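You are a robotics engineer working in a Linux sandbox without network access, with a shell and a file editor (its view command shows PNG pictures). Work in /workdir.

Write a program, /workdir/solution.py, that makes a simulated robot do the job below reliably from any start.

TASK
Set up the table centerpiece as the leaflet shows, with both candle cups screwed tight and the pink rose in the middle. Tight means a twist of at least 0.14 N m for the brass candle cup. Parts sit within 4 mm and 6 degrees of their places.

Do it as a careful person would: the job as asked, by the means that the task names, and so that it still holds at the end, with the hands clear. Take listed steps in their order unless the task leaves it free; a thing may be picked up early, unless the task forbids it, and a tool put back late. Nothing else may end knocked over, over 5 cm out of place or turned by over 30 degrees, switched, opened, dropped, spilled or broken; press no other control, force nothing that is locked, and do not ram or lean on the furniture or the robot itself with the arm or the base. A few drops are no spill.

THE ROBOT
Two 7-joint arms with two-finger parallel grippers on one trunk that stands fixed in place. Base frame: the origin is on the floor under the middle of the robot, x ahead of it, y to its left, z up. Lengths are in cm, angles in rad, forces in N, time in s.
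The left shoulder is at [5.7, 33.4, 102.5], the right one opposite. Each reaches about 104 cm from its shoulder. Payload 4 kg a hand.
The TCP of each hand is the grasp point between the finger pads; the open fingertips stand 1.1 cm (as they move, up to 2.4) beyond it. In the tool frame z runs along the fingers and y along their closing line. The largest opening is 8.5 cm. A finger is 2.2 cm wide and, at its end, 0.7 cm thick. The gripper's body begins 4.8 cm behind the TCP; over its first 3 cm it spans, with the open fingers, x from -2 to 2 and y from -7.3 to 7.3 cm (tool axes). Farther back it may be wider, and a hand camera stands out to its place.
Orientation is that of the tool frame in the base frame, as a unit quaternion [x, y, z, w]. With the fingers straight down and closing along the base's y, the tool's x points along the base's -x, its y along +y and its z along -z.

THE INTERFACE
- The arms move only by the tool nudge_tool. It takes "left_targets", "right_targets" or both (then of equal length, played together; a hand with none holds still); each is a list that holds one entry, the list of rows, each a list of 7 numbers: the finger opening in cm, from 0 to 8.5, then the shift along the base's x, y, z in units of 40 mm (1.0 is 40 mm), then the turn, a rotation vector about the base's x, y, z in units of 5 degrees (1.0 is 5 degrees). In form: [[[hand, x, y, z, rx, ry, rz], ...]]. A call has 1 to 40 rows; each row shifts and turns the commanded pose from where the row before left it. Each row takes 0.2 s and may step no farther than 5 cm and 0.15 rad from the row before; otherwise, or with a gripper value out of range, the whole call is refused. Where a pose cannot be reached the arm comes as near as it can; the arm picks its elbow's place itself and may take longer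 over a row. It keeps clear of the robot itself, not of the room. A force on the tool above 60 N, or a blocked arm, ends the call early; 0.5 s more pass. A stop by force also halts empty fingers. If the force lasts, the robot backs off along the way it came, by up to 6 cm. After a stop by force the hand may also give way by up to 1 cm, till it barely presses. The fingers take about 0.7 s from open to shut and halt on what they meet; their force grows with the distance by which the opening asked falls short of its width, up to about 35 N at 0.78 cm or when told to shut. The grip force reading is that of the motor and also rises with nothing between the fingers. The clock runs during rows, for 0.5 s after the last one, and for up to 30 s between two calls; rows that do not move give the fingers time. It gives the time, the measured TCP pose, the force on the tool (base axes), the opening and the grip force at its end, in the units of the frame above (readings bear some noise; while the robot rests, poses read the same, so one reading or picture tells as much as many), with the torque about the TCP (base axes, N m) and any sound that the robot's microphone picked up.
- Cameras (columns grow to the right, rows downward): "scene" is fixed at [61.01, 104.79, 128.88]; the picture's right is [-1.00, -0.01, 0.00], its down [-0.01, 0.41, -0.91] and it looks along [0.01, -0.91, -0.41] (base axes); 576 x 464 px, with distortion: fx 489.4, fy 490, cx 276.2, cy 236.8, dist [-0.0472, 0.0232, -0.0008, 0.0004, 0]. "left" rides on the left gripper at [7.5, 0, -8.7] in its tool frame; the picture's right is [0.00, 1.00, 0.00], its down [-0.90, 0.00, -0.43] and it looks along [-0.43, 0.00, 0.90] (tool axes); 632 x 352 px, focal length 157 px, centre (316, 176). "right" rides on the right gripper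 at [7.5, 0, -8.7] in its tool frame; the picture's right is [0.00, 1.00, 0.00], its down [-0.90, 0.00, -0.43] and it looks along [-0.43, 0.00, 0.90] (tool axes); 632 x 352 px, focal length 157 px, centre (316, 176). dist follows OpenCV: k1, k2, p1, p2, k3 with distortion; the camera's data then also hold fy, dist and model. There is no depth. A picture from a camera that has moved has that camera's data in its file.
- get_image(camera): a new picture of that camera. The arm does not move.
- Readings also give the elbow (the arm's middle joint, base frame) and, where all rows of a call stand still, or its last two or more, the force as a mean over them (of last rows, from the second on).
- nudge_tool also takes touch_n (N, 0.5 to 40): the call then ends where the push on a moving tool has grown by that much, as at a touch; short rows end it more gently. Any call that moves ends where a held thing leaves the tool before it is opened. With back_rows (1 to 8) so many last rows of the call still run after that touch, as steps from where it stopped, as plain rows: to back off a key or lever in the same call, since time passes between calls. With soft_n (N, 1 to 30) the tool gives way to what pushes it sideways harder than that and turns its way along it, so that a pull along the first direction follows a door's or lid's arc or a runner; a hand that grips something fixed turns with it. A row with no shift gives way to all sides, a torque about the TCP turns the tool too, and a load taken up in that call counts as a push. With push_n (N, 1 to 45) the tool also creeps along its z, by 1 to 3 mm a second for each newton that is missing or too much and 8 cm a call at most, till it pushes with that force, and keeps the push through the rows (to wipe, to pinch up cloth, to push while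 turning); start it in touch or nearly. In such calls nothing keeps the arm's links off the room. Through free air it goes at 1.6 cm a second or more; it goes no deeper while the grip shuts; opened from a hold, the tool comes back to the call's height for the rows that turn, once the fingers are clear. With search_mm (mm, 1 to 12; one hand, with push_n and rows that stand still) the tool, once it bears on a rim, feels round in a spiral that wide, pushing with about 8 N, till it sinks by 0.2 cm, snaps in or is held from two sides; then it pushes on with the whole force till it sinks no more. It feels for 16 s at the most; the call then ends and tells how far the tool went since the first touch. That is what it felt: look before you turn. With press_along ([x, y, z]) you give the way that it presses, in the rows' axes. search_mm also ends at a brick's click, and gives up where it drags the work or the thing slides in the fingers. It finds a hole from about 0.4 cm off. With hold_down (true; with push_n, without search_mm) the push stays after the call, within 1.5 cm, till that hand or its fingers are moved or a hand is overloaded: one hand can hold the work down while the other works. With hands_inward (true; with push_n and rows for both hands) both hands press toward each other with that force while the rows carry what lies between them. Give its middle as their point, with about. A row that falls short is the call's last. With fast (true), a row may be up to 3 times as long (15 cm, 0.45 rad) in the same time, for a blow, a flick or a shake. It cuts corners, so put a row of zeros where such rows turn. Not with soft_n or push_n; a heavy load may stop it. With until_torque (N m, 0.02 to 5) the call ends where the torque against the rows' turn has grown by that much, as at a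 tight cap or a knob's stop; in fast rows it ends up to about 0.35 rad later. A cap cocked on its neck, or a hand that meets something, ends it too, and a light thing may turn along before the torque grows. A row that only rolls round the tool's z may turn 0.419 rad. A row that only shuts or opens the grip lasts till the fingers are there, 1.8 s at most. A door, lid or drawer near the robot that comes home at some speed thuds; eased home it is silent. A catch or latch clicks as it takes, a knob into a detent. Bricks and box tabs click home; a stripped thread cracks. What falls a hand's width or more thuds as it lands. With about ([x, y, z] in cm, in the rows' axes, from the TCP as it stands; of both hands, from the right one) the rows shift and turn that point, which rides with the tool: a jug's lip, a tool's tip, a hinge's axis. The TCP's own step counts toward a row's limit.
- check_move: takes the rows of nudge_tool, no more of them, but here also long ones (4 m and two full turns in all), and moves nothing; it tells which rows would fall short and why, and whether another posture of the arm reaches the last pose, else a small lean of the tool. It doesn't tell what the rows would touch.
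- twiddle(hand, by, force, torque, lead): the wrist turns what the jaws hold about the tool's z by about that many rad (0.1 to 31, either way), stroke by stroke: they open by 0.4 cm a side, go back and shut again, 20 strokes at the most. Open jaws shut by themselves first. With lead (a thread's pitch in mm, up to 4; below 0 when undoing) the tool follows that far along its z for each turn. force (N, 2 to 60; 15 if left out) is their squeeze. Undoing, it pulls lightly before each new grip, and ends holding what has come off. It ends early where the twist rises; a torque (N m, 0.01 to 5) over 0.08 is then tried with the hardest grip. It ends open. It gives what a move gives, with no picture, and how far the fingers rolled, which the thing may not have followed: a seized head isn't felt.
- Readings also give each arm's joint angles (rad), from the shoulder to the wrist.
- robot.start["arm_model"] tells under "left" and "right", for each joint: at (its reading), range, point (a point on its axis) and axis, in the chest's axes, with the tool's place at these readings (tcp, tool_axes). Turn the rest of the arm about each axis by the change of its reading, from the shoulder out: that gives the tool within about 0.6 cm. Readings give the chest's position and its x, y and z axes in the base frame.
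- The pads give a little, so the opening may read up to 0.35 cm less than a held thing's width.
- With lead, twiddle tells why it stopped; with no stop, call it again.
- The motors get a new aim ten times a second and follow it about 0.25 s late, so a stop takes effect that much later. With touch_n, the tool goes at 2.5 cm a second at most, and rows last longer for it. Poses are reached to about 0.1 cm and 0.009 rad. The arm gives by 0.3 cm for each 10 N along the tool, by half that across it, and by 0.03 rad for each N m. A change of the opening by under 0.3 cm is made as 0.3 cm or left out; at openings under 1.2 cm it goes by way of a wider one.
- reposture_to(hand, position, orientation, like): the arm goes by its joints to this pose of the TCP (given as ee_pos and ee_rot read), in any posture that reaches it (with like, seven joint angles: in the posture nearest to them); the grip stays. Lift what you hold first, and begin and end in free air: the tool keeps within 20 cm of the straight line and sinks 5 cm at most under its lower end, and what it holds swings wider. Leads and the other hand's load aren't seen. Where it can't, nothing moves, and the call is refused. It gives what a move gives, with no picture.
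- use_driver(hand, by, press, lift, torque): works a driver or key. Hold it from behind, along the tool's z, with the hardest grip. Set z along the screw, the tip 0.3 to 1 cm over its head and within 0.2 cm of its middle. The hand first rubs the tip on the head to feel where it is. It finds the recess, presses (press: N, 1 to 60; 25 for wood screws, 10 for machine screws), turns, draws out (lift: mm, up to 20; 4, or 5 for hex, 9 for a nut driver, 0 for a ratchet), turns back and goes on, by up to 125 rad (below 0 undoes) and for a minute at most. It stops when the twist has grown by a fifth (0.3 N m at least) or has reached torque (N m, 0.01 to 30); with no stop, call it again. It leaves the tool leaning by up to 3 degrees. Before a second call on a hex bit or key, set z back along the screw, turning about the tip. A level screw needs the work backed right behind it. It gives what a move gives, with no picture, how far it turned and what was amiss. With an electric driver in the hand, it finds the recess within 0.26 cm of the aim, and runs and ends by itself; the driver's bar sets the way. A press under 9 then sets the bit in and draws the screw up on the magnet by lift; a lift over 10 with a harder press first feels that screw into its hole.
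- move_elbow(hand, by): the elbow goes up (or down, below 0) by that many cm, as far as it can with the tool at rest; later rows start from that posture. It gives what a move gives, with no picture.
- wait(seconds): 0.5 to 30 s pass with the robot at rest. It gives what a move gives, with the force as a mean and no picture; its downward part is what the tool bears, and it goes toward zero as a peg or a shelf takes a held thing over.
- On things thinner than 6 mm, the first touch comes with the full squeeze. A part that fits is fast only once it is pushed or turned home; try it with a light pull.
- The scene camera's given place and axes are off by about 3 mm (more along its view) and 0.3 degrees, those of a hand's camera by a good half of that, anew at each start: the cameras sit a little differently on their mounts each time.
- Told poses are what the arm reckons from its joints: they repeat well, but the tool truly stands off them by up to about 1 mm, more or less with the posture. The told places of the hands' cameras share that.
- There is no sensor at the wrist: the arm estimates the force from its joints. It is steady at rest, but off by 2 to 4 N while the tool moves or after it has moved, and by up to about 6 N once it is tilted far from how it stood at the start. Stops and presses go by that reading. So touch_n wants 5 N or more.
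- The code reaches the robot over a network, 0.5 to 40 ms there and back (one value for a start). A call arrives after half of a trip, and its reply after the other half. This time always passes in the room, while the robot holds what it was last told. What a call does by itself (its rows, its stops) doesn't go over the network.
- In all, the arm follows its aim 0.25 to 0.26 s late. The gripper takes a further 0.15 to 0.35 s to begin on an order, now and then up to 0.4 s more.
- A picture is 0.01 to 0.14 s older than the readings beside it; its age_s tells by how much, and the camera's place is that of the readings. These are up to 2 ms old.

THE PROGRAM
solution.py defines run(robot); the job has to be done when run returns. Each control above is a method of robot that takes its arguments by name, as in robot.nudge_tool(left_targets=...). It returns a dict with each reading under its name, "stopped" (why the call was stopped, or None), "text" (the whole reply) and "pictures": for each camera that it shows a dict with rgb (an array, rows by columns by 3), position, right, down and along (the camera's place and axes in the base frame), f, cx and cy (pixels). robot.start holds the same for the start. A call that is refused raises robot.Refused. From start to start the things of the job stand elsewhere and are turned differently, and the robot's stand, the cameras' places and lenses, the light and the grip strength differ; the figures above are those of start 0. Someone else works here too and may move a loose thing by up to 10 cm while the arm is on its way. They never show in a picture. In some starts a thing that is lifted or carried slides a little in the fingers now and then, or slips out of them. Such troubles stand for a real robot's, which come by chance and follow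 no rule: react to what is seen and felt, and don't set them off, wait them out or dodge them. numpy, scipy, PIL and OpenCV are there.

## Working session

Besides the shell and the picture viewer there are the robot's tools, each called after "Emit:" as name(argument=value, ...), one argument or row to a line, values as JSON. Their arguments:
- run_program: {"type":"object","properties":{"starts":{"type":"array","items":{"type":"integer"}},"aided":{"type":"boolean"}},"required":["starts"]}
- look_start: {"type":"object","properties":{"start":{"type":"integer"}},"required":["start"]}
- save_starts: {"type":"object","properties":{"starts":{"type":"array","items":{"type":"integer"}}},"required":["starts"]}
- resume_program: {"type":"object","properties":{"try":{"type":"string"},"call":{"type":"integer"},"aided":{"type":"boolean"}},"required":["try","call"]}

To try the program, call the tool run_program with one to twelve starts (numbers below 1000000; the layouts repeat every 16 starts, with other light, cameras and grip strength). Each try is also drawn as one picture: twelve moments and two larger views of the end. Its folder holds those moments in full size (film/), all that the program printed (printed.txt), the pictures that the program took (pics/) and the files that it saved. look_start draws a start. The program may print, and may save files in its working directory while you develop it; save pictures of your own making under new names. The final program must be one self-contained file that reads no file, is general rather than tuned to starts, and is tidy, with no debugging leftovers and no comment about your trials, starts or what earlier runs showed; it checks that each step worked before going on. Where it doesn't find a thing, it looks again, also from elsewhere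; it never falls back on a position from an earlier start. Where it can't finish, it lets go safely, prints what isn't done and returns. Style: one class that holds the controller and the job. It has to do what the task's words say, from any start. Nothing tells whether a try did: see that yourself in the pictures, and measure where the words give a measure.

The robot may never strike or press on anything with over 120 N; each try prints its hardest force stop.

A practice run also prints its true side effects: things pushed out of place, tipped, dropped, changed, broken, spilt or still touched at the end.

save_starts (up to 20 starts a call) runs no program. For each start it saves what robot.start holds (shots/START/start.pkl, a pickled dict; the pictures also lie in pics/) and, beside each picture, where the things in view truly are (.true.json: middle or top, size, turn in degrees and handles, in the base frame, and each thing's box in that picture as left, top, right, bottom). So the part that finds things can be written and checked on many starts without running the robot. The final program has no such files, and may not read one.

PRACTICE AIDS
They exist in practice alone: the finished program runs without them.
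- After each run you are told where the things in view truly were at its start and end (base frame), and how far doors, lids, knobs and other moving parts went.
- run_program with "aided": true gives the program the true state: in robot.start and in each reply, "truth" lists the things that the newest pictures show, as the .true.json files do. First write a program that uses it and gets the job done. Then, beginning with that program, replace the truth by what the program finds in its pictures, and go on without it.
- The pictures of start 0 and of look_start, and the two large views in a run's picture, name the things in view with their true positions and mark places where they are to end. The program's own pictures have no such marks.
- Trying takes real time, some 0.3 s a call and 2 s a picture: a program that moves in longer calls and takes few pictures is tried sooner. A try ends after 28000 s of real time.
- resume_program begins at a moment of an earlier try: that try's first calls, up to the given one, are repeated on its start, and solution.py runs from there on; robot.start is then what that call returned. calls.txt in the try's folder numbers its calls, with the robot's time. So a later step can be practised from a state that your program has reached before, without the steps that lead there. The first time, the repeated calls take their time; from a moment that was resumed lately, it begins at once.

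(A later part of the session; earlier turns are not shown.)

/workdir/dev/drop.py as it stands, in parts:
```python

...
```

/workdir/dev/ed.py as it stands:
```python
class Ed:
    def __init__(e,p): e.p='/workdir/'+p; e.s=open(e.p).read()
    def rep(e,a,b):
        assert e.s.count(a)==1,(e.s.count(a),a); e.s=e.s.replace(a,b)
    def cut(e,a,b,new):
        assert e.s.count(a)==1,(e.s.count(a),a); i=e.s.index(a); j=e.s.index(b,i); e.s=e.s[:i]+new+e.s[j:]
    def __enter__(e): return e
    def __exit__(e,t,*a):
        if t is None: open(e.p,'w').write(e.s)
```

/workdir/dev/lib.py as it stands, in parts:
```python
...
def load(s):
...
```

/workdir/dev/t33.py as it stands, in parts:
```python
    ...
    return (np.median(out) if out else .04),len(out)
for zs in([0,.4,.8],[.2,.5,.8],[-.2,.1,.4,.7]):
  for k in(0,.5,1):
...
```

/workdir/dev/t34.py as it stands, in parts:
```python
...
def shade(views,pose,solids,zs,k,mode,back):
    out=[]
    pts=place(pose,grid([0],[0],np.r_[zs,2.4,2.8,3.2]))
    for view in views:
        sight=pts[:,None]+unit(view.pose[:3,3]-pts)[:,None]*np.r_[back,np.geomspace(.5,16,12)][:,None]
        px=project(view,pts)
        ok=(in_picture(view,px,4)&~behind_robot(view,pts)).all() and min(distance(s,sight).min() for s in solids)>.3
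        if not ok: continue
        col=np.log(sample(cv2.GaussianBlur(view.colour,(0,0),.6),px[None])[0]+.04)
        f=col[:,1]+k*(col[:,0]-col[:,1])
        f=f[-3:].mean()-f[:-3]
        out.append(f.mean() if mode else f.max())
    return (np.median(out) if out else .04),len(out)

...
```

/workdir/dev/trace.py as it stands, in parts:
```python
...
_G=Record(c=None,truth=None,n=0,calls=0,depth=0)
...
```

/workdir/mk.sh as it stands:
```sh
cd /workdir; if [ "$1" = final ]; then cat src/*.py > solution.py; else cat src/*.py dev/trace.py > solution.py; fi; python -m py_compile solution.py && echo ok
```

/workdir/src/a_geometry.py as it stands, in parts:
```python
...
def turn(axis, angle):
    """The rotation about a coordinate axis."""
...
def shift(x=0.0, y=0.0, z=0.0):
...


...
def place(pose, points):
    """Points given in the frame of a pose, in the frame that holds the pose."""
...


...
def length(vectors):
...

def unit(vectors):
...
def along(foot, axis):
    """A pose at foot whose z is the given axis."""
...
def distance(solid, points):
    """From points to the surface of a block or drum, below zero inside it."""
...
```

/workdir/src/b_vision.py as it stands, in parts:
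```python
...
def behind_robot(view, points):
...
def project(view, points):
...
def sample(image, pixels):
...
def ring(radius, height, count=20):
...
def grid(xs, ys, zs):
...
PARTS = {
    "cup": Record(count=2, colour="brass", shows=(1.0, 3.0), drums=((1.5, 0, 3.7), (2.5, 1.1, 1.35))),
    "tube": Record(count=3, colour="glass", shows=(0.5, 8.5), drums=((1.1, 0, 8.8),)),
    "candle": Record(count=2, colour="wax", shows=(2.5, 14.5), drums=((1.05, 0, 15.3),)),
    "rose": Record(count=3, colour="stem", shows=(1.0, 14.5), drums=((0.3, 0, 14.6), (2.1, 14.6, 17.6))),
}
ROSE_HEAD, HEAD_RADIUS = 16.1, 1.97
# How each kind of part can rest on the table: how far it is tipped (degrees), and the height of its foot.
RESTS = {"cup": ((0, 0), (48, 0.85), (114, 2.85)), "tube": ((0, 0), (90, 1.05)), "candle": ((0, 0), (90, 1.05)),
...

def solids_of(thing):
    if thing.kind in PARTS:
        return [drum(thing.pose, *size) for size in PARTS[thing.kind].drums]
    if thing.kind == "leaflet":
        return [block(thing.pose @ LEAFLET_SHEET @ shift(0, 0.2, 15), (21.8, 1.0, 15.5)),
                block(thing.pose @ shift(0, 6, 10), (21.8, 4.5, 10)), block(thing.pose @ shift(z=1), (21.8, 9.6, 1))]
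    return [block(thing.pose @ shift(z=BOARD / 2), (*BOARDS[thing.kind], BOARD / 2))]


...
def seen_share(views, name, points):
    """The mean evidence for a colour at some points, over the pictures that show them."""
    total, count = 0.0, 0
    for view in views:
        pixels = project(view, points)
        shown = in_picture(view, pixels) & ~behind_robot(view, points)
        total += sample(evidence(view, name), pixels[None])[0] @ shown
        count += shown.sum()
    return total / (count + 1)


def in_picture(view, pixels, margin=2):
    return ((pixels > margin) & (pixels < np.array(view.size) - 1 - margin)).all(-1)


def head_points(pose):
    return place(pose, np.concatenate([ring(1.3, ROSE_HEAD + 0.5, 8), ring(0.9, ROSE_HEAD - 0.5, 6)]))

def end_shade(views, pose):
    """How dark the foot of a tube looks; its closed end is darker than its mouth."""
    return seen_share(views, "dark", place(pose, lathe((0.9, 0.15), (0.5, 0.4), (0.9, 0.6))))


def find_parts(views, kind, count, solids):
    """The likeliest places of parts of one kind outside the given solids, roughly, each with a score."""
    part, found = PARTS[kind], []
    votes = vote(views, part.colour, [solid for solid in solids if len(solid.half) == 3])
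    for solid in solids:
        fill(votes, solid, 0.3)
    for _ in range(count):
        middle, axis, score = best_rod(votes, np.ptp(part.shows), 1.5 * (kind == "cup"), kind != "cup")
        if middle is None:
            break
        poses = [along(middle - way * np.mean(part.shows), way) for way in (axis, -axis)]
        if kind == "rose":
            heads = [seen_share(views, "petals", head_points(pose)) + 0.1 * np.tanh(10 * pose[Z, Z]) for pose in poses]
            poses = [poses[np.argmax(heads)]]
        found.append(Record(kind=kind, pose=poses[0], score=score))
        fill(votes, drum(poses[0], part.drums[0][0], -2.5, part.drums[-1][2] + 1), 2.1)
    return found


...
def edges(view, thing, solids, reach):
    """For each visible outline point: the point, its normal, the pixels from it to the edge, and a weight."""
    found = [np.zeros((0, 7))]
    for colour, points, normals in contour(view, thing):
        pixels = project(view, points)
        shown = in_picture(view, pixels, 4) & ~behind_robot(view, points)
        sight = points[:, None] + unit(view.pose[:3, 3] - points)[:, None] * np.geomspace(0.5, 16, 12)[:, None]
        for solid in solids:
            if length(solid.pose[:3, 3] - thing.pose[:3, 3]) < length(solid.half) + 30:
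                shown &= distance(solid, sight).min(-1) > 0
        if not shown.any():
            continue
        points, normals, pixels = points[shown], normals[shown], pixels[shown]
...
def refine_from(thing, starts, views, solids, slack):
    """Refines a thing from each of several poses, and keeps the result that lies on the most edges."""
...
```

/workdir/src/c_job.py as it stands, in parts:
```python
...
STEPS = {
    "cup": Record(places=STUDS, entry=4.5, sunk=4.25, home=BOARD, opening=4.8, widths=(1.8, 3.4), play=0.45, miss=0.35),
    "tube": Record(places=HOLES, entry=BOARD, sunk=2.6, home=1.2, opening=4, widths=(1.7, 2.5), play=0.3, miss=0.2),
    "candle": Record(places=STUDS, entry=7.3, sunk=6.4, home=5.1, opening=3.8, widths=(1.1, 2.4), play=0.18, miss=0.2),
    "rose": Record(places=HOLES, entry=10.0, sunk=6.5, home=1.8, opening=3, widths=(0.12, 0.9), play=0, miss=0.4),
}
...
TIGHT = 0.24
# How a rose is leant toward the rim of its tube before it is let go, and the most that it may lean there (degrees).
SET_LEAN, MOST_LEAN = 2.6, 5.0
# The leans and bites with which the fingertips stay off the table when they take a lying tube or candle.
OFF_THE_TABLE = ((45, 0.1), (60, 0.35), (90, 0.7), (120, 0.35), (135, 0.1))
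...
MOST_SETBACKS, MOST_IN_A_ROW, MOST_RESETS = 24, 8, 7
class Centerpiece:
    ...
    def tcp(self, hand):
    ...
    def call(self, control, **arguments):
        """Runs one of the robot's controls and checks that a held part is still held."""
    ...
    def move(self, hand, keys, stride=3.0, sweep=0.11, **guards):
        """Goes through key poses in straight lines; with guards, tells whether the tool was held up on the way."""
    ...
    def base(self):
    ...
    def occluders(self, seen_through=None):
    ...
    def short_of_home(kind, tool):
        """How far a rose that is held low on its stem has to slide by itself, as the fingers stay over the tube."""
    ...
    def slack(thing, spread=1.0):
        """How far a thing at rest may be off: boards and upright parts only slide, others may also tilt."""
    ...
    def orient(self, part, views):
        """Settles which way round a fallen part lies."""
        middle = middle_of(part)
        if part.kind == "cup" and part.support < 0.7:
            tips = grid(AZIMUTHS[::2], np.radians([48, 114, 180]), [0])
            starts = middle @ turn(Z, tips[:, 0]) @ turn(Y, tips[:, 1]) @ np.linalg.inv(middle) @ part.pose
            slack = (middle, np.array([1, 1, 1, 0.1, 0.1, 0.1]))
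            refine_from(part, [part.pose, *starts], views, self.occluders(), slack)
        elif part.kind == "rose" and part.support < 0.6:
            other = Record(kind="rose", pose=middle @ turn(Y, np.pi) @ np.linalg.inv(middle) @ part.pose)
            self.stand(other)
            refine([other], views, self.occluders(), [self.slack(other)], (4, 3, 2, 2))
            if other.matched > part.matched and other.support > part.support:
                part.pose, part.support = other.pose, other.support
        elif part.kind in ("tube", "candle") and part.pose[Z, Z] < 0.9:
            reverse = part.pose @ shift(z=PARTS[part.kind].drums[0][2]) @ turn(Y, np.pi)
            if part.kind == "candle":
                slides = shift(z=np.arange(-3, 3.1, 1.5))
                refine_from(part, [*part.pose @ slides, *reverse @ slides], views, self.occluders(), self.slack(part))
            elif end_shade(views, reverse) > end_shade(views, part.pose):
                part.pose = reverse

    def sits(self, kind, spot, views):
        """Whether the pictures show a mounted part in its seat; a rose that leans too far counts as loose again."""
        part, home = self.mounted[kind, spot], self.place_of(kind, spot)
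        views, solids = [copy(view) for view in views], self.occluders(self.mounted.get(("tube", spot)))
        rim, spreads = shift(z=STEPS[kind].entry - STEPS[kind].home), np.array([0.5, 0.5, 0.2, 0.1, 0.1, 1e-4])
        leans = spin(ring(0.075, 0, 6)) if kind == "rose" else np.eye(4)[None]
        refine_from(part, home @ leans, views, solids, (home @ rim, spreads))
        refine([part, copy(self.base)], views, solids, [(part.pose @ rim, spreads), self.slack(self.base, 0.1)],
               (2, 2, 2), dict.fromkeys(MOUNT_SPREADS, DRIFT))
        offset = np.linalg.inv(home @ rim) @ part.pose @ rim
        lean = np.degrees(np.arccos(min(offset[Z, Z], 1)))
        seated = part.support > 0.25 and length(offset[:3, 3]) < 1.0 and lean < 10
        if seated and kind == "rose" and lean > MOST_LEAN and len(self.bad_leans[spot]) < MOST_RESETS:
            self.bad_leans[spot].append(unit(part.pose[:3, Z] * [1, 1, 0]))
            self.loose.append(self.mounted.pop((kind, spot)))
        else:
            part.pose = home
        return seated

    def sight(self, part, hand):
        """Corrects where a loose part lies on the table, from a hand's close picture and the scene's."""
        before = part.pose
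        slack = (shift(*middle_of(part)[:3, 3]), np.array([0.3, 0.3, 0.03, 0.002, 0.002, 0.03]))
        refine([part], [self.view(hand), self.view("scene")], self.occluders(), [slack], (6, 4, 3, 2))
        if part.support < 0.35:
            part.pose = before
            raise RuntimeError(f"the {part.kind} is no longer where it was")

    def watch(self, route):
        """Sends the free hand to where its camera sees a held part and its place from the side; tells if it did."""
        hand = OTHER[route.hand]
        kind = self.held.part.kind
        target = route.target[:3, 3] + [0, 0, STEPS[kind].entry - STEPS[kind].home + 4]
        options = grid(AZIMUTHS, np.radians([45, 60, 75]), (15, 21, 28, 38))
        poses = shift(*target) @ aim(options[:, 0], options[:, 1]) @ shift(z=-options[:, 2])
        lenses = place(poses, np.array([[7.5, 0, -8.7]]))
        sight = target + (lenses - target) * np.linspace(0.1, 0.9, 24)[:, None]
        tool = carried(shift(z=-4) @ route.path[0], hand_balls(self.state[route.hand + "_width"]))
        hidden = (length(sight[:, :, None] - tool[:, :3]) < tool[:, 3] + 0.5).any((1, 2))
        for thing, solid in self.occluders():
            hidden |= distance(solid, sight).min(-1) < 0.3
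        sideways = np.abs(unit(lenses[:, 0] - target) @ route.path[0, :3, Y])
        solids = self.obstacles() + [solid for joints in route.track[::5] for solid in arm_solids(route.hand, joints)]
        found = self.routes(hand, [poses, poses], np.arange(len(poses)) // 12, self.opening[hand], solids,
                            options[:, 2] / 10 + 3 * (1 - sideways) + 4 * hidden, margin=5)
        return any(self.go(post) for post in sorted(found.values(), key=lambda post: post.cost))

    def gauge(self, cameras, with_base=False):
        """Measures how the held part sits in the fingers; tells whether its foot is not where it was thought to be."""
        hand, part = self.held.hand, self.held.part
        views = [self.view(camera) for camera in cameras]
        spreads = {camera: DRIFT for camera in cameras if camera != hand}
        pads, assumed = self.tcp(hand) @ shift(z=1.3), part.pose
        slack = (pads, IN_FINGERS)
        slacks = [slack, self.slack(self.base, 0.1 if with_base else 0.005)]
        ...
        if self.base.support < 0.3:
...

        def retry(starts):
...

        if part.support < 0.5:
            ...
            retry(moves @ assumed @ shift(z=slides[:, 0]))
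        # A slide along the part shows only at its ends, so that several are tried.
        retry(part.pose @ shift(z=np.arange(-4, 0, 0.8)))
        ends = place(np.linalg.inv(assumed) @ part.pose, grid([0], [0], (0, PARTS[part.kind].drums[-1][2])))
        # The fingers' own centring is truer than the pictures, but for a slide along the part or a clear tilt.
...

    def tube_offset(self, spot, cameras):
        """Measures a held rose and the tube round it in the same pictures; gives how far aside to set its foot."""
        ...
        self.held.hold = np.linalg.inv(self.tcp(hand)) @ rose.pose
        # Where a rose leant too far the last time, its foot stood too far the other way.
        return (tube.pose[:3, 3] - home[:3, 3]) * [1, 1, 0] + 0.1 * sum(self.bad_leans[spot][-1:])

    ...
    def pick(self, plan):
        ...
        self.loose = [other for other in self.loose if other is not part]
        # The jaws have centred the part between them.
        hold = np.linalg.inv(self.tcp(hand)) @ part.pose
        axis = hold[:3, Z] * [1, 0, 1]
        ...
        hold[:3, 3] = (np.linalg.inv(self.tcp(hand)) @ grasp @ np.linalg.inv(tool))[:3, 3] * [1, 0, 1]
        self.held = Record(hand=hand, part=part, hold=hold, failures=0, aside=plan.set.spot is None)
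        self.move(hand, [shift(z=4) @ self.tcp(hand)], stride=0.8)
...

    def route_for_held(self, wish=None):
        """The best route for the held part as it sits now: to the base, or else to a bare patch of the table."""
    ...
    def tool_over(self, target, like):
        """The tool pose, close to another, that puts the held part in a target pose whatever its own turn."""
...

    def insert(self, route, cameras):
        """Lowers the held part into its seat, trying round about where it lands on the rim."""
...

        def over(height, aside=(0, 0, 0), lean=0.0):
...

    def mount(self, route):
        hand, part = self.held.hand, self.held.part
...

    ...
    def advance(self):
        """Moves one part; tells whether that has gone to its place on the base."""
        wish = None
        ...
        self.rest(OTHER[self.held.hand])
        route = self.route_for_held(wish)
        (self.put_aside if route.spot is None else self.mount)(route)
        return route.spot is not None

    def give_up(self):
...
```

Emit:
resume_program(
  try="049_start100",
  call=62,
  aided=true,
)

```text
start 100: the program ran to its end; ended at 147 s after 20 calls; force stops 0; side effects: cp cup0 is still touched; picture: runs/054_start100/film.png
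truly, at the start (base frame, cm): centerpiece base middle [64.3, 26.2, 76.2], turned -135.0 degrees; glass tube vase middle [80.8, 21.1, 78.4], turned -82.0 degrees; white silk rose middle [32.7, 24.6, 75.2], turned 127.0 degrees; glass tube vase middle [53.7, 38.5, 78.4], turned -115.0 degrees; pink silk rose middle [59.9, 6.9, 75.2], turned -99.0 degrees; glass tube vase middle [69.2, 49.9, 78.4], turned -129.0 degrees; white silk rose middle [42.8, 7.0, 83.4], turned -60.0 degrees; red taper candle middle [90.8, 40.2, 82.7], turned -134.0 degrees; red taper candle middle [52.0, -3.7, 82.7], turned -140.0 degrees; brass candle cup middle [96.3, 53.0, 75.8], turned 80.0 degrees; brass candle cup middle [47.6, 26.9, 75.8], turned -161.0 degrees; rose holder middle [45.2, 4.3, 75.8], turned -140.0 degrees
truly, at the end (base frame, cm): centerpiece base middle [64.2, 26.2, 76.2], turned -134.0 degrees; glass tube vase middle [80.8, 21.1, 78.4], turned -82.0 degrees; white silk rose middle [32.7, 24.6, 75.2], turned 127.0 degrees; glass tube vase middle [53.7, 38.5, 78.4], turned -115.0 degrees; pink silk rose middle [59.9, 6.9, 75.2], turned -99.0 degrees; glass tube vase middle [69.2, 49.9, 78.4], turned -129.0 degrees; white silk rose middle [42.8, 7.0, 83.4], turned -60.0 degrees; red taper candle middle [90.8, 40.2, 82.7], turned -134.0 degrees; red taper candle middle [52.0, -3.7, 82.7], turned -140.0 degrees; brass candle cup middle [75.0, 37.3, 81.4], turned 121.0 degrees; brass candle cup middle [47.6, 26.9, 75.8], turned -161.0 degrees; vase holder middle [83.4, 47.6, 75.8], turned -134.0 degrees; centerpiece leaflet middle [82.1, 2.9, 87.3], turned -135.0 degrees; rose holder middle [45.2, 4.3, 75.8], turned -140.0 degrees
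[-0.03 -0.08  4.31] [-0.05 -0.08  4.01] 7.8s [-1.5 -0.9  3.2] stopped in row 2 (left hand): it sank and bears again, or is held from two sides; the commanded pose is now the measured one ['the left tool went since the first touch: [-0.03, -0.02, -0.01]', 'stopped in row 2 (left hand): it sank and bears again, or is held from two sides; the commanded pose is now the measured one']
    [([64.3, 26.2, 76.2], 0, -135.0), ([75.4, 37.1, 81.4], 0, 124.0)]
[ 0.19 -0.17  4.48] [-0.11  0.01  4.  ] 5.5s [-0.4 -0.5  4.1] stopped in row 2 (left hand): it sank and bears again, or is held from two sides; the commanded pose is now the measured one ['the left tool went since the first touch: [-0.33, 0.19, -0.53]', 'stopped in row 2 (left hand): it sank and bears again, or is held from two sides; the commanded pose is now the measured one']
    [([64.3, 26.2, 76.2], 0, -135.0), ([75.3, 37.1, 81.3], 0, 122.0)]
[-0.16  0.03  4.29] [-0.23  0.07  3.96] 7.8s [-1.  -3.   3.7] stopped in row 2 (left hand): it sank and bears again, or is held from two sides; the commanded pose is now the measured one ['the left tool went since the first touch: [-0.11, -0.03, -0.03]', 'stopped in row 2 (left hand): it sank and bears again, or is held from two sides; the commanded pose is now the measured one']
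    [([64.2, 26.2, 76.2], 0, -135.0), ([75.2, 37.2, 81.4], 0, 122.0)]
[-0.38 -0.34  4.51] [-0.33  0.11  3.99] 5.8s [-0.9 -1.8  4.5] stopped in row 2 (left hand): it sank and bears again, or is held from two sides; the commanded pose is now the measured one ['the left tool went since the first touch: [0.03, 0.49, -0.52]', 'stopped in row 2 (left hand): it sank and bears again, or is held from two sides; the commanded pose is now the measured one']
    [([64.2, 26.2, 76.2], 0, -134.0), ([75.0, 37.3, 81.4], 0, 121.0)]
```

```bash
cd /workdir/dev; python - <<'E'
s=open('t33.py').read()
s=s[:s.index('for zs in(')].replace('out.append(f.mean() if mode else f.max())','out.append([f.mean(),abs(f.mean()),abs(f).mean(),abs(f).max(),np.ptp(np.r_[f,0])][mode])')+'''
for zs in([.2,.5,.8],[.3,.6,.9,1.2],[.1,.4,.7,1]):
 for k in (0,1):
  for mode in range(5):
    R=[]
    for d in D:
        solids=[s for o,s in d.occ if o is not d.t]
        a=shade(d.views,d.t.pose,solids,zs,k,mode,[]);b=shade(d.views,d.t.pose@shift(z=8.8)@turn(Y,np.pi),solids,zs,k,mode,[])
        R.append(a[0]-b[0])
    R=np.array(R);np.set_printoptions(precision=3);print(zs,k,mode,'%.1f'%(R.mean()/R.std()),np.sort(R)[:6])
'''
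open('t34.py','w').write(s)
E
python t34.py
```

```text
[0.2, 0.5, 0.8] 0 0 1.9 [-0.038 -0.032  0.013  0.031  0.032  0.036]
[0.2, 0.5, 0.8] 0 1 2.1 [-0.02  -0.009  0.017  0.03   0.032  0.036]
[0.2, 0.5, 0.8] 0 2 2.1 [-0.02  -0.009  0.017  0.025  0.032  0.036]
[0.2, 0.5, 0.8] 0 3 1.6 [-0.045 -0.042  0.013  0.016  0.031  0.036]
[0.2, 0.5, 0.8] 0 4 1.6 [-0.045 -0.042  0.013  0.018  0.021  0.039]
[0.2, 0.5, 0.8] 1 0 2.0 [-0.013 -0.013 -0.004  0.014  0.047  0.051]
[0.2, 0.5, 0.8] 1 1 1.6 [0.001 0.009 0.014 0.015 0.016 0.017]
[0.2, 0.5, 0.8] 1 2 1.7 [0.001 0.003 0.014 0.016 0.018 0.018]
[0.2, 0.5, 0.8] 1 3 1.5 [-0.024  0.005  0.007  0.018  0.019  0.021]
[0.2, 0.5, 0.8] 1 4 1.5 [-0.029  0.005  0.009  0.018  0.018  0.019]
[0.3, 0.6, 0.9, 1.2] 0 0 2.0 [-0.025 -0.022  0.009  0.025  0.025  0.03 ]
[0.3, 0.6, 0.9, 1.2] 0 1 2.3 [-0.008 -0.003  0.009  0.025  0.025  0.028]
[0.3, 0.6, 0.9, 1.2] 0 2 2.3 [-0.008 -0.003  0.015  0.023  0.025  0.026]
[0.3, 0.6, 0.9, 1.2] 0 3 1.8 [-0.033 -0.031  0.015  0.025  0.034  0.036]
[0.3, 0.6, 0.9, 1.2] 0 4 1.7 [-0.033 -0.032  0.006  0.025  0.034  0.034]
[0.3, 0.6, 0.9, 1.2] 1 0 2.0 [-0.011 -0.007 -0.002  0.014  0.029  0.032]
[0.3, 0.6, 0.9, 1.2] 1 1 1.7 [0.01  0.01  0.011 0.011 0.014 0.017]
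[0.3, 0.6, 0.9, 1.2] 1 2 1.7 [0.007 0.009 0.011 0.015 0.017 0.018]
[0.3, 0.6, 0.9, 1.2] 1 3 1.6 [-0.014 -0.001  0.007  0.021  0.024  0.028]
[0.3, 0.6, 0.9, 1.2] 1 4 1.5 [-0.025 -0.002  0.007  0.018  0.027  0.03 ]
[0.1, 0.4, 0.7, 1] 0 0 1.8 [-0.037 -0.032  0.019  0.026  0.026  0.031]
[0.1, 0.4, 0.7, 1] 0 1 2.0 [-0.02  -0.012  0.015  0.023  0.026  0.031]
[0.1, 0.4, 0.7, 1] 0 2 2.0 [-0.02  -0.012  0.017  0.019  0.026  0.031]
[0.1, 0.4, 0.7, 1] 0 3 1.6 [-0.063 -0.05   0.011  0.031  0.032  0.045]
[0.1, 0.4, 0.7, 1] 0 4 1.6 [-0.063 -0.041  0.014  0.023  0.037  0.041]
[0.1, 0.4, 0.7, 1] 1 0 1.9 [-0.02  -0.015 -0.001  0.01   0.041  0.041]
[0.1, 0.4, 0.7, 1] 1 1 1.6 [0.001 0.004 0.005 0.007 0.013 0.017]
[0.1, 0.4, 0.7, 1] 1 2 1.6 [-0.003  0.001  0.007  0.013  0.014  0.018]
[0.1, 0.4, 0.7, 1] 1 3 1.4 [-0.031 -0.     0.002  0.006  0.018  0.018]
[0.1, 0.4, 0.7, 1] 1 4 1.3 [-0.036  0.001  0.002  0.007  0.015  0.017]
```

```bash
cd /workdir/dev; python - <<'E'
from ed import Ed
with Ed('src/b_vision.py') as e:
    e.cut('def end_shade(views, pose):','def find_parts(','''def hidden(view, points, solids):
    """Which points a picture does not show, as they lie outside it or behind the robot or a solid."""
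    unseen = ~in_picture(view, project(view, points), 4) | behind_robot(view, points)
    sight = points[:, None] + unit(view.pose[:3, 3] - points)[:, None] * np.geomspace(0.5, 16, 12)[:, None]
    for solid in solids:
        if len(points) and length(solid.pose[:3, 3] - points[0]) < length(solid.half) + 30:
            unseen |= distance(solid, sight).min(-1) <= 0
    return unseen


def log_colours(view, points):
    return np.log(sample(cv2.GaussianBlur(view.colour, (0, 0), 0.6), project(view, points)[None])[0] + 0.04)


def end_contrast(views, pose, solids):
    """How much the foot of a lying tube differs from its middle; the thick bottom does, the mouth hardly."""
    points = place(pose, grid([0], [0], (0.3, 0.6, 0.9, 1.2, 2.4, 2.8, 3.2)))
    reds = [log_colours(view, points)[:, 0] for view in views if not hidden(view, points, solids).any()]
    return np.median([np.abs(red[:4] - red[4:].mean()).mean() for red in reds] or [0.025])


def bottom_up(views, pose):
    """Whether a tube in the base shows its green bottom from above, where an open mouth shows the wood."""
    points = place(pose, ring(0.3, TUBE_LENGTH, 6))
    slants = [(np.degrees(np.arccos(unit(view.pose[:3, 3] - points[0])[Z])), view) for view in views]
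    for slant, view in sorted(slants, key=lambda pair: pair[0]):
        if 12 < slant < 32 and not hidden(view, points, ()).any():
            red, green, _ = log_colours(view, points).mean(0)
            return green > red + 0.045
    return False


''')
    e.rep('''        pixels = project(view, points)
        shown = in_picture(view, pixels, 4) & ~behind_robot(view, points)
        sight = points[:, None] + unit(view.pose[:3, 3] - points)[:, None] * np.geomspace(0.5, 16, 12)[:, None]
        for solid in solids:
            if length(solid.pose[:3, 3] - thing.pose[:3, 3]) < length(solid.half) + 30:
                shown &= distance(solid, sight).min(-1) > 0
        if not shown.any():
            continue
        points, normals, pixels = points[shown], normals[shown], pixels[shown]
        steps = np.arange(-reach - 3, reach + 3.1, 0.5)
        line = pixels[:, None] + normals[:, None] * steps[:, None]
''','''        shown = ~hidden(view, points, near)
        if not shown.any():
            continue
        points, normals = points[shown], normals[shown]
        steps = np.arange(-reach - 3, reach + 3.1, 0.5)
        line = project(view, points)[:, None] + normals[:, None] * steps[:, None]
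''')
    e.rep('''    found = [np.zeros((0, 7))]
''','''    found = [np.zeros((0, 7))]
    near = [solid for solid in solids if length(solid.pose[:3, 3] - thing.pose[:3, 3]) < length(solid.half) + 30]
''')
    e.rep('''        if len(points) and length(solid.pose[:3, 3] - points[0]) < length(solid.half) + 30:
            unseen |= distance(solid, sight).min(-1) <= 0
''','''        unseen |= distance(solid, sight).min(-1) <= 0
''')
    e.rep('ROSE_HEAD, HEAD_RADIUS = 16.1, 1.97\n','TUBE_LENGTH, ROSE_HEAD, HEAD_RADIUS = 8.8, 16.1, 1.97\n')
    e.rep('''def solids_of(thing):''','''def turned_over(part):
    """The pose of a tube or candle that fills the same space, end for end."""
    return part.pose @ shift(z=PARTS[part.kind].drums[0][2]) @ turn(Y, np.pi)


def solids_of(thing):''')
with Ed('src/c_job.py') as e:
    e.cut('''        elif part.kind in ("tube", "candle") and part.pose[Z, Z] < 0.9:''','''    def sits(''','''        elif part.kind == "candle" and part.pose[Z, Z] < 0.9:
            slides = shift(z=np.arange(-3, 3.1, 1.5))
            starts = [*part.pose @ slides, *turned_over(part) @ slides]
            refine_from(part, starts, views, self.occluders(), self.slack(part))
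        elif part.kind == "tube" and part.pose[Z, Z] < 0.9:
            solids = [solid for _, solid in self.occluders()]
            part.pose = max(part.pose, turned_over(part), key=lambda pose: end_contrast(views, pose, solids))
        elif part.kind == "tube" and distance(solids_of(self.base)[0], part.pose[:3, 3]) < 0:
            part.pose = turned_over(part) if bottom_up(views, part.pose) else part.pose

''')
    e.rep('''        seated = part.support > 0.25 and length(offset[:3, 3]) < 1.0 and lean < 10
''','''        seated = (part.support > 0.25 and length(offset[:3, 3]) < 1.0 and lean < 10
                  and not (part.doubtful and bottom_up(views, home)))
''')
    e.rep('''        # The jaws have centred the part between them.
''','''        part.doubtful = part.kind == "tube" and part.pose[Z, Z] < 0.9
        # The jaws have centred the part between them.
''')
    e.rep('''        self.held = Record(hand=hand, part=part, hold=hold, failures=0''','''        self.held = Record(hand=hand, part=part, hold=hold, grasped=hold, failures=0''')
    e.rep('''        # A slide along the part shows only at its ends, so that several are tried.
        retry(part.pose @ shift(z=np.arange(-4, 0, 0.8)))
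''','''        # A slide along the part shows only at its ends, so that several are tried, and the first hold too.
        retry(np.array([*part.pose @ shift(z=np.arange(-4, 0, 0.8)), self.tcp(hand) @ self.held.grasped]))
''')
    e.rep('''        """Moves one part; tells whether that has gone to its place on the base."""''','''        """Moves one part; tells whether that is on the base now, with no doubt about which of its ends is up."""''')
    e.rep('''        route = self.route_for_held(wish)
        (self.put_aside if route.spot is None else self.mount)(route)
        return route.spot is not None
''','''        part, route = self.held.part, self.route_for_held(wish)
        (self.put_aside if route.spot is None else self.mount)(route)
        return route.spot is not None and not part.doubtful
''')
    e.cut('''    def insert(self, route, cameras):''','''    def mount(self, route):''','''    def over(self, route, height, aside=(0, 0, 0), lean=0.0):
        """The tool pose that puts the held part's foot at a height over the table, leaning ahead, above its seat."""
        foot = (self.base.pose @ shift(route.spot, 0, height))[:3, 3] + aside
        ahead = unit(route.keys[1][:3, Z] * [1, 1, 0])
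        return self.tool_over(along(foot, np.tan(np.radians(lean)) * ahead + [0, 0, 1]), route.keys[1])

    def foot_height(self):
        return self.held.part.pose[Z, 3] - self.base.pose[Z, 3]

    def lower(self, route, aside, force=7):
        """Lowers the held part gently till it bears."""
        step = STEPS[self.held.part.kind]
        self.move(route.hand, [self.over(route, step.entry + 0.5, aside)], stride=0.4, touch_n=9)
        self.move(route.hand, [self.over(route, step.home - 0.6, aside)], stride=0.15, touch_n=force)

    def lower_cup(self, route, aside):
        """The drop onto the thread is too small to be seen, so the stud's top is felt first, beside the bore."""
        hand, step = route.hand, STEPS["cup"]
        beside = 0.75 * unit(route.keys[1][:3, Y] * [1, 1, 0])
        self.move(hand, [self.over(route, step.entry + rise, beside) for rise in (0.7, -1)], stride=0.15, touch_n=9)
        felt = shift(z=step.entry - self.foot_height()) @ self.held.part.pose
        self.held.hold = np.linalg.inv(self.tcp(hand)) @ felt
        self.move(hand, [self.over(route, step.entry + 0.5, beside)], stride=0.4)
        self.lower(route, aside, force=9)
        if self.foot_height() >= step.sunk:
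            self.call("nudge_tool", **{hand + "_targets": [[[0] * 7] * 2]}, push_n=9, search_mm=6,
                      press_along=[0, 0, -1])

    def lower_rose(self, route, aside, cameras):
        """A rose that topples onto the rim kicks its foot aside, so it is leant toward the rim while it is held."""
        hand, step = route.hand, STEPS["rose"]
        depth = step.home + self.short_of_home("rose", np.linalg.inv(self.held.hold))
        self.move(hand, [self.over(route, step.entry + 0.5, aside)], stride=0.4, touch_n=9)
        keys = [self.over(route, step.entry - 1, aside), self.over(route, depth + 1.5)]
        if not self.move(hand, keys, stride=0.3, touch_n=6):
            foot = self.tube_offset(route.spot, cameras) + 0.05 * unit(route.keys[1][:3, Z] * [1, 1, 0])
            self.move(hand, [self.over(route, depth + 0.7, foot, SET_LEAN)], stride=0.2, touch_n=6)
            self.move(hand, [self.over(route, depth + 0.1, foot, SET_LEAN)], stride=0.1, touch_n=6)

    def insert(self, route, cameras):
        """Lowers the held part into its seat, trying round about where it lands on the rim."""
        hand, kind = self.held.hand, self.held.part.kind
        step = STEPS[kind]
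        self.gauge(cameras, with_base=True)
        self.move(hand, [self.over(route, step.entry + 3)], stride=1, touch_n=9)
        for aside in [np.zeros(3), np.zeros(3), *ring(step.miss, 0, 6)[[0, 3, 1, 4, 2, 5]]]:
            for _ in range(3):
                self.move(hand, [self.over(route, step.entry + 1.2, aside)], stride=0.6, touch_n=9)
                if not self.gauge(cameras):
                    break
            if kind == "cup":
                self.lower_cup(route, aside)
            elif kind == "rose":
                self.lower_rose(route, aside, cameras)
            else:
                self.lower(route, aside)
            if self.foot_height() < step.sunk:
                return
            self.move(hand, [shift(z=step.entry + 2 - self.foot_height()) @ self.tcp(hand)], stride=0.5)
        self.held.failures += 1
        self.move(hand, [self.over(route, step.entry + 6)], stride=1)
        raise RuntimeError(f"the {kind} does not go into its place")

''')
E
cd ..; sed -i 's/        hidden = (length(sight/        blind = (length(sight/; s/            hidden |= distance(solid, sight)/            blind |= distance(solid, sight)/; s/+ 4 \* hidden, margin=5/+ 4 * blind, margin=5/' src/c_job.py; grep -n 'blind\|hidden' src/*.py; sh mk.sh
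cd dev; cat > t40.py <<'E'
from lib import *
D,B=pickle.load(open('/workdir/data/tubes.pkl','rb'))
R=[]
for d in D:
    solids=[s for o,s in d.occ if o is not d.t and o.kind!='tube']
    R.append((end_contrast(d.views,d.t.pose,solids),end_contrast(d.views,turned_over(d.t),solids)))
R=np.array(R);np.set_printoptions(precision=3);print(R.mean(0),np.sort(R[:,0]-R[:,1])[:8])
print([(int(b.flip),int(bottom_up(b.views,b.pose)),int(bottom_up(b.after,b.pose))) for b in B])
E
python t40.py
```

```text
src/b_vision.py:329:def hidden(view, points, solids):
src/b_vision.py:345:    reds = [log_colours(view, points)[:, 0] for view in views if not hidden(view, points, solids).any()]
src/b_vision.py:354:        if 12 < slant < 32 and not hidden(view, points, ()).any():
src/b_vision.py:411:        shown = ~hidden(view, points, near)
src/c_job.py:656:        blind = (length(sight[:, :, None] - tool[:, :3]) < tool[:, 3] + 0.5).any((1, 2))
src/c_job.py:658:            blind |= distance(solid, sight).min(-1) < 0.3
src/c_job.py:662:                            options[:, 2] / 10 + 3 * (1 - sideways) + 4 * blind, margin=5)
ok
[0.047 0.016] [0.007 0.009 0.011 0.015 0.017 0.018 0.019 0.019]
[(1, 1, 0), (0, 0, 0), (0, 0, 0), (0, 0, 0), (0, 0, 0), (1, 1, 0), (0, 0, 0), (1, 1, 0), (0, 0, 0), (1, 1, 0), (1, 1, 0), (1, 1, 0), (1, 1, 0), (1, 1, 0), (1, 1, 1), (1, 1, 0), (1, 1, 0), (0, 0, 0), (1, 1, 0), (0, 0, 0), (1, 1, 0)]
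```

```bash
cd /workdir/dev; cat fin.py; python fin.py 049; grep -h '< sits.*rose' ../runs/049_*/log.txt | sed 's/.*rose@//; s/  */ /g' | awk '{for(i=1;i<=NF;i++) if($i ~ /^t[0-9]/) printf "%s ", $i; if ($0 ~ /RESET/) printf "R "} END{print ""}'
```

```text
# final truth tilts, and the program's own lean estimates
import pickle,glob,sys,re
for d in sorted(glob.glob('/workdir/runs/%s_*'%sys.argv[1])):
    P=pickle.load(open(d+'/views.pkl','rb'));T={}
    for p in P[-16:]:
        for u in p.get('truth') or []: T[u['name'],tuple(round(x) for x in u['centre'])]=u
    log=open(d+'/log.txt').read()
    print(d[-11:],[(k[0][:5],u['tilt']) for k,u in T.items() if u['tilt']>0],'sets',len(re.findall(r'> mount',log)),'aside',len(re.findall('> put_aside',log)), 'leans',' '.join('%s/%.0f'%(a,float(a)-float(b)) for a,b in re.findall(r'< sits \w+ rose@\[[^]]*\] t([\d.]+) ERR\[[^]]*\] (-?[\d.]+)',log)))
49_start100 [('white', 3), ('pink ', 4), ('white', 3)] sets 11 aside 0 leans 3.5/4 2.3/3 2.6/3 3.7/3 3.4/3 4.0/4
49_start101 [('white', 4), ('pink ', 3), ('white', 3)] sets 10 aside 0 leans 3.6/4 2.6/3 3.0/3 2.3/3 2.7/3 4.8/4
49_start102 [('white', 3), ('pink ', 4), ('white', 3)] sets 10 aside 0 leans 2.8/3 2.8/3 3.5/4 3.9/4 2.9/3 3.4/3
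49_start103 [('white', 3), ('pink ', 4), ('white', 4)] sets 11 aside 0 leans 6.3/5 3.1/4 4.1/4 3.0/3 3.0/3 4.3/4 3.7/4
49_start104 [('white', 3), ('pink ', 3), ('white', 3)] sets 10 aside 0 leans 2.6/3 2.8/3 2.1/3 2.6/3 3.1/3 2.4/3
49_start105 [('white', 4), ('pink ', 3), ('white', 4)] sets 10 aside 1 leans 3.8/4 3.2/3 3.8/4 3.7/4 3.1/3 3.8/4
49_start106 [('white', 5), ('pink ', 4), ('white', 4)] sets 11 aside 0 leans 6.4/7 3.1/4 3.6/4 4.5/5 4.4/5 4.2/4 4.0/4
49_start107 [('white', 4), ('pink ', 3), ('white', 3)] sets 10 aside 0 leans 2.7/3 2.7/3 4.0/4 3.9/4 3.1/3 2.3/3
49_start108 [('white', 4), ('pink ', 2), ('white', 3)] sets 10 aside 0 leans 2.5/2 2.6/3 3.3/4 3.7/4 3.1/3 2.2/2
49_start109 [('white', 4), ('pink ', 1), ('white', 4)] sets 10 aside 0 leans 3.6/4 2.2/1 3.6/4 3.4/4 1.4/1 3.7/4
49_start110 [('white', 4), ('pink ', 3), ('white', 4)] sets 10 aside 0 leans 3.2/4 3.2/4 2.0/3 2.7/3 3.2/4 3.7/4
49_start111 [('white', 5), ('pink ', 4), ('glass', 180), ('white', 1), ('white', 1), ('white', 1)] sets 16 aside 3 leans 4.4/5 4.4/5 4.6/5 4.6/5 3.7/1 3.4/4 4.3/5 3.6/4 4.5/5 3.6/4 4.4/5 3.5/4 4.8/5
t3.5 t2.3 t2.6 t3.7 t3.4 t4.0 t3.6 t2.6 t3.0 t2.3 t2.7 t4.8 t2.8 t2.8 t3.5 t3.9 t2.9 t3.4 t6.3 R t3.1 t4.1 t3.0 t3.0 t4.3 t3.7 t2.6 t2.8 t2.1 t2.6 t3.1 t2.4 t3.8 t3.2 t3.8 t3.7 t3.1 t3.8 t6.4 R t3.1 t3.6 t4.5 t4.4 t4.2 t4.0 t2.7 t2.7 t4.0 t3.9 t3.1 t2.3 t2.5 t2.6 t3.3 t3.7 t3.1 t2.2 t3.6 t2.2 t3.6 t3.4 t1.4 t3.7 t3.2 t3.2 t2.0 t2.7 t3.2 t3.7 t4.4 t4.4 t4.6 t4.6 t3.7 t3.4 t4.3 t3.6 t4.5 t3.6 t4.4 t3.5 t4.8 
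```

```bash
cd /workdir/dev; python - <<'E'
from ed import Ed
with Ed('src/c_job.py') as e:
    e.rep('''# How a rose is leant toward the rim of its tube before it is let go, and the most that it may lean there (degrees).
SET_LEAN, MOST_LEAN = 2.6, 5.0
''','''# How a rose is leant toward the rim of its tube before it is let go, and between which leans it rests on that rim
# with its foot near the tube's middle (degrees).
SET_LEAN, LEAST_LEAN, MOST_LEAN = 2.6, 1.8, 5.0
''')
    e.rep('''a rose that leans too far counts as loose again."""''','''a rose that leans badly counts as loose again."""''')
    e.rep('''        if seated and kind == "rose" and lean > MOST_LEAN and len(self.bad_leans[spot]) < MOST_RESETS:
            self.bad_leans[spot].append(unit(part.pose[:3, Z] * [1, 1, 0]))
''','''        if seated and kind == "rose" and not LEAST_LEAN < lean < MOST_LEAN and len(self.bad_leans[spot]) < MOST_RESETS:
            self.bad_leans[spot].append(np.sign(lean - SET_LEAN) * unit(part.pose[:3, Z] * [1, 1, 0]))
''')
    e.rep('''        # Where a rose leant too far the last time, its foot stood too far the other way.
''','''        # Where a rose leant badly the last time, its foot stood off the middle, which is made good.
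''')
    e.rep('''        if part.support < 0.35:
            part.pose = before''','''        if part.support < 0.38:
            part.pose = before''')
E
cd ..; sh mk.sh; awk 'length>120' src/*.py
cat >> dev/drop.py <<'E'
_ec=end_contrast
def end_contrast(*a): return _ec(*a)*(-1 if globals().get('WRONG') and _G.c.surveys<=2 else 1)
E
cat dev/drop.py >> solution.py; echo "DROPS={'tube':1};SEED=0;WRONG=1" >> solution.py
```

```text
ok
```

Emit:
run_program(
  starts=[111,100,109],
  aided=true,
)

```text
start 111: the program ran to its end; ended at 1741 s after 1121 calls; force stops 0; side effects: none; picture: runs/055_start111/film.png
truly, at the start (base frame, cm): centerpiece base middle [67.9, 8.5, 76.2], turned -135.0 degrees; glass tube vase middle [84.1, 43.0, 78.4], turned 122.0 degrees; white silk rose middle [32.6, -8.4, 74.0], turned -177.0 degrees; glass tube vase middle [79.8, 10.3, 78.4], turned -11.0 degrees; pink silk rose middle [50.1, -12.8, 83.4], turned -95.0 degrees; glass tube vase middle [59.8, 22.5, 78.4], turned -153.0 degrees; white silk rose middle [45.1, -7.8, 83.4], turned -55.0 degrees; red taper candle middle [94.0, 21.2, 82.7], turned -135.0 degrees; red taper candle middle [55.2, -17.7, 82.7], turned -135.0 degrees; brass candle cup middle [63.7, 16.1, 75.8], turned 129.0 degrees; brass candle cup middle [40.0, 9.0, 75.8], turned -85.0 degrees; rose holder middle [47.7, -10.3, 75.8], turned -135.0 degrees
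truly, at the end (base frame, cm): centerpiece base middle [67.6, 8.7, 76.2], turned -133.0 degrees; glass tube vase middle [67.6, 8.8, 79.6], turned 79.0 degrees; white silk rose middle [72.7, 13.4, 84.6], turned 116.0 degrees; glass tube vase middle [72.4, 13.8, 79.6], turned -15.0 degrees; pink silk rose middle [67.9, 8.3, 84.6], turned -71.0 degrees; glass tube vase middle [62.8, 3.6, 79.6], turned -167.0 degrees; white silk rose middle [62.9, 3.1, 84.6], turned -33.0 degrees; red taper candle middle [57.1, -2.7, 86.6], turned -124.0 degrees; red taper candle middle [78.2, 20.1, 86.6], turned -160.0 degrees; brass candle cup middle [78.1, 20.1, 79.5], turned -118.0 degrees; brass candle cup middle [57.0, -2.6, 79.5], turned -52.0 degrees; rose holder middle [47.7, -10.2, 75.8], turned -135.0 degrees
Setback: the cup slipped out of the fingers.
Setback: the fingers did not close on the cup.
Setback: the tube slipped out of the fingers.
The centerpiece is set up.
t=1742 calls=1121

start 100: the program ran to its end; ended at 1078 s after 613 calls; force stops 0; side effects: none; picture: runs/055_start100/film.png
truly, at the start (base frame, cm): centerpiece base middle [64.3, 26.2, 76.2], turned -135.0 degrees; glass tube vase middle [80.8, 21.1, 78.4], turned -82.0 degrees; white silk rose middle [32.7, 24.6, 75.2], turned 127.0 degrees; glass tube vase middle [53.7, 38.5, 78.4], turned -115.0 degrees; pink silk rose middle [59.9, 6.9, 75.2], turned -99.0 degrees; glass tube vase middle [69.2, 49.9, 78.4], turned -129.0 degrees; white silk rose middle [42.8, 7.0, 83.4], turned -60.0 degrees; red taper candle middle [90.8, 40.2, 82.7], turned -134.0 degrees; red taper candle middle [52.0, -3.7, 82.7], turned -140.0 degrees; brass candle cup middle [96.3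, 53.0, 75.8], turned 80.0 degrees; brass candle cup middle [47.6, 26.9, 75.8], turned -161.0 degrees; rose holder middle [45.2, 4.3, 75.8], turned -140.0 degrees
truly, at the end (base frame, cm): centerpiece base middle [64.1, 26.2, 76.2], turned -134.0 degrees; glass tube vase middle [68.9, 31.3, 79.6], turned -81.0 degrees; white silk rose middle [69.3, 31.0, 84.6], turned 22.0 degrees; glass tube vase middle [64.1, 26.2, 79.6], turned -132.0 degrees; pink silk rose middle [64.6, 26.3, 84.6], turned 127.0 degrees; glass tube vase middle [59.2, 21.3, 79.6], turned -155.0 degrees; white silk rose middle [59.6, 20.9, 84.6], turned -14.0 degrees; red taper candle middle [53.3, 15.2, 86.6], turned 176.0 degrees; red taper candle middle [74.8, 37.4, 86.9], turned -118.0 degrees; brass candle cup middle [74.9, 37.3, 79.7], turned -121.0 degrees; brass candle cup middle [53.2, 15.1, 79.5], turned -164.0 degrees
Setback: the tube slipped out of the fingers.
The centerpiece is set up.
t=1078 calls=613

start 109: the program ran to its end; ended at 1078 s after 649 calls; force stops 0; side effects: none; picture: runs/055_start109/film.png
truly, at the start (base frame, cm): centerpiece base middle [66.2, 10.1, 76.2], turned -132.0 degrees; glass tube vase middle [97.4, 23.2, 78.4], turned 130.0 degrees; white silk rose middle [32.4, 1.8, 75.1], turned 149.0 degrees; glass tube vase middle [73.9, 32.2, 78.4], turned -10.0 degrees; pink silk rose middle [52.6, -21.7, 74.9], turned 102.0 degrees; glass tube vase middle [74.5, 1.7, 78.4], turned -136.0 degrees; white silk rose middle [43.5, -3.8, 83.4], turned -55.0 degrees; red taper candle middle [91.5, 31.6, 82.7], turned -127.0 degrees; red taper candle middle [53.6, -13.6, 82.7], turned -134.0 degrees; brass candle cup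 middle [58.9, 22.0, 75.8], turned 3.0 degrees; brass candle cup middle [45.4, 15.7, 75.8], turned -70.0 degrees; rose holder middle [46.1, -6.3, 75.8], turned -134.0 degrees
truly, at the end (base frame, cm): centerpiece base middle [66.2, 10.1, 76.2], turned -133.0 degrees; glass tube vase middle [70.9, 15.3, 79.6], turned 122.0 degrees; white silk rose middle [71.4, 15.4, 84.6], turned 72.0 degrees; glass tube vase middle [61.5, 5.0, 79.6], turned -34.0 degrees; pink silk rose middle [66.5, 9.7, 84.6], turned 154.0 degrees; glass tube vase middle [66.2, 10.1, 79.6], turned -134.0 degrees; white silk rose middle [62.0, 4.9, 84.6], turned -177.0 degrees; red taper candle middle [55.7, -1.3, 86.6], turned 172.0 degrees; red taper candle middle [76.7, 21.5, 86.6], turned -63.0 degrees; brass candle cup middle [76.7, 21.5, 79.5], turned 62.0 degrees; brass candle cup middle [55.7, -1.3, 79.5], turned -70.0 degrees; rose holder middle [46.1, -6.3, 75.8], turned -135.0 degrees
Setback: the tube slipped out of the fingers.
The centerpiece is set up.
t=1078 calls=649
```

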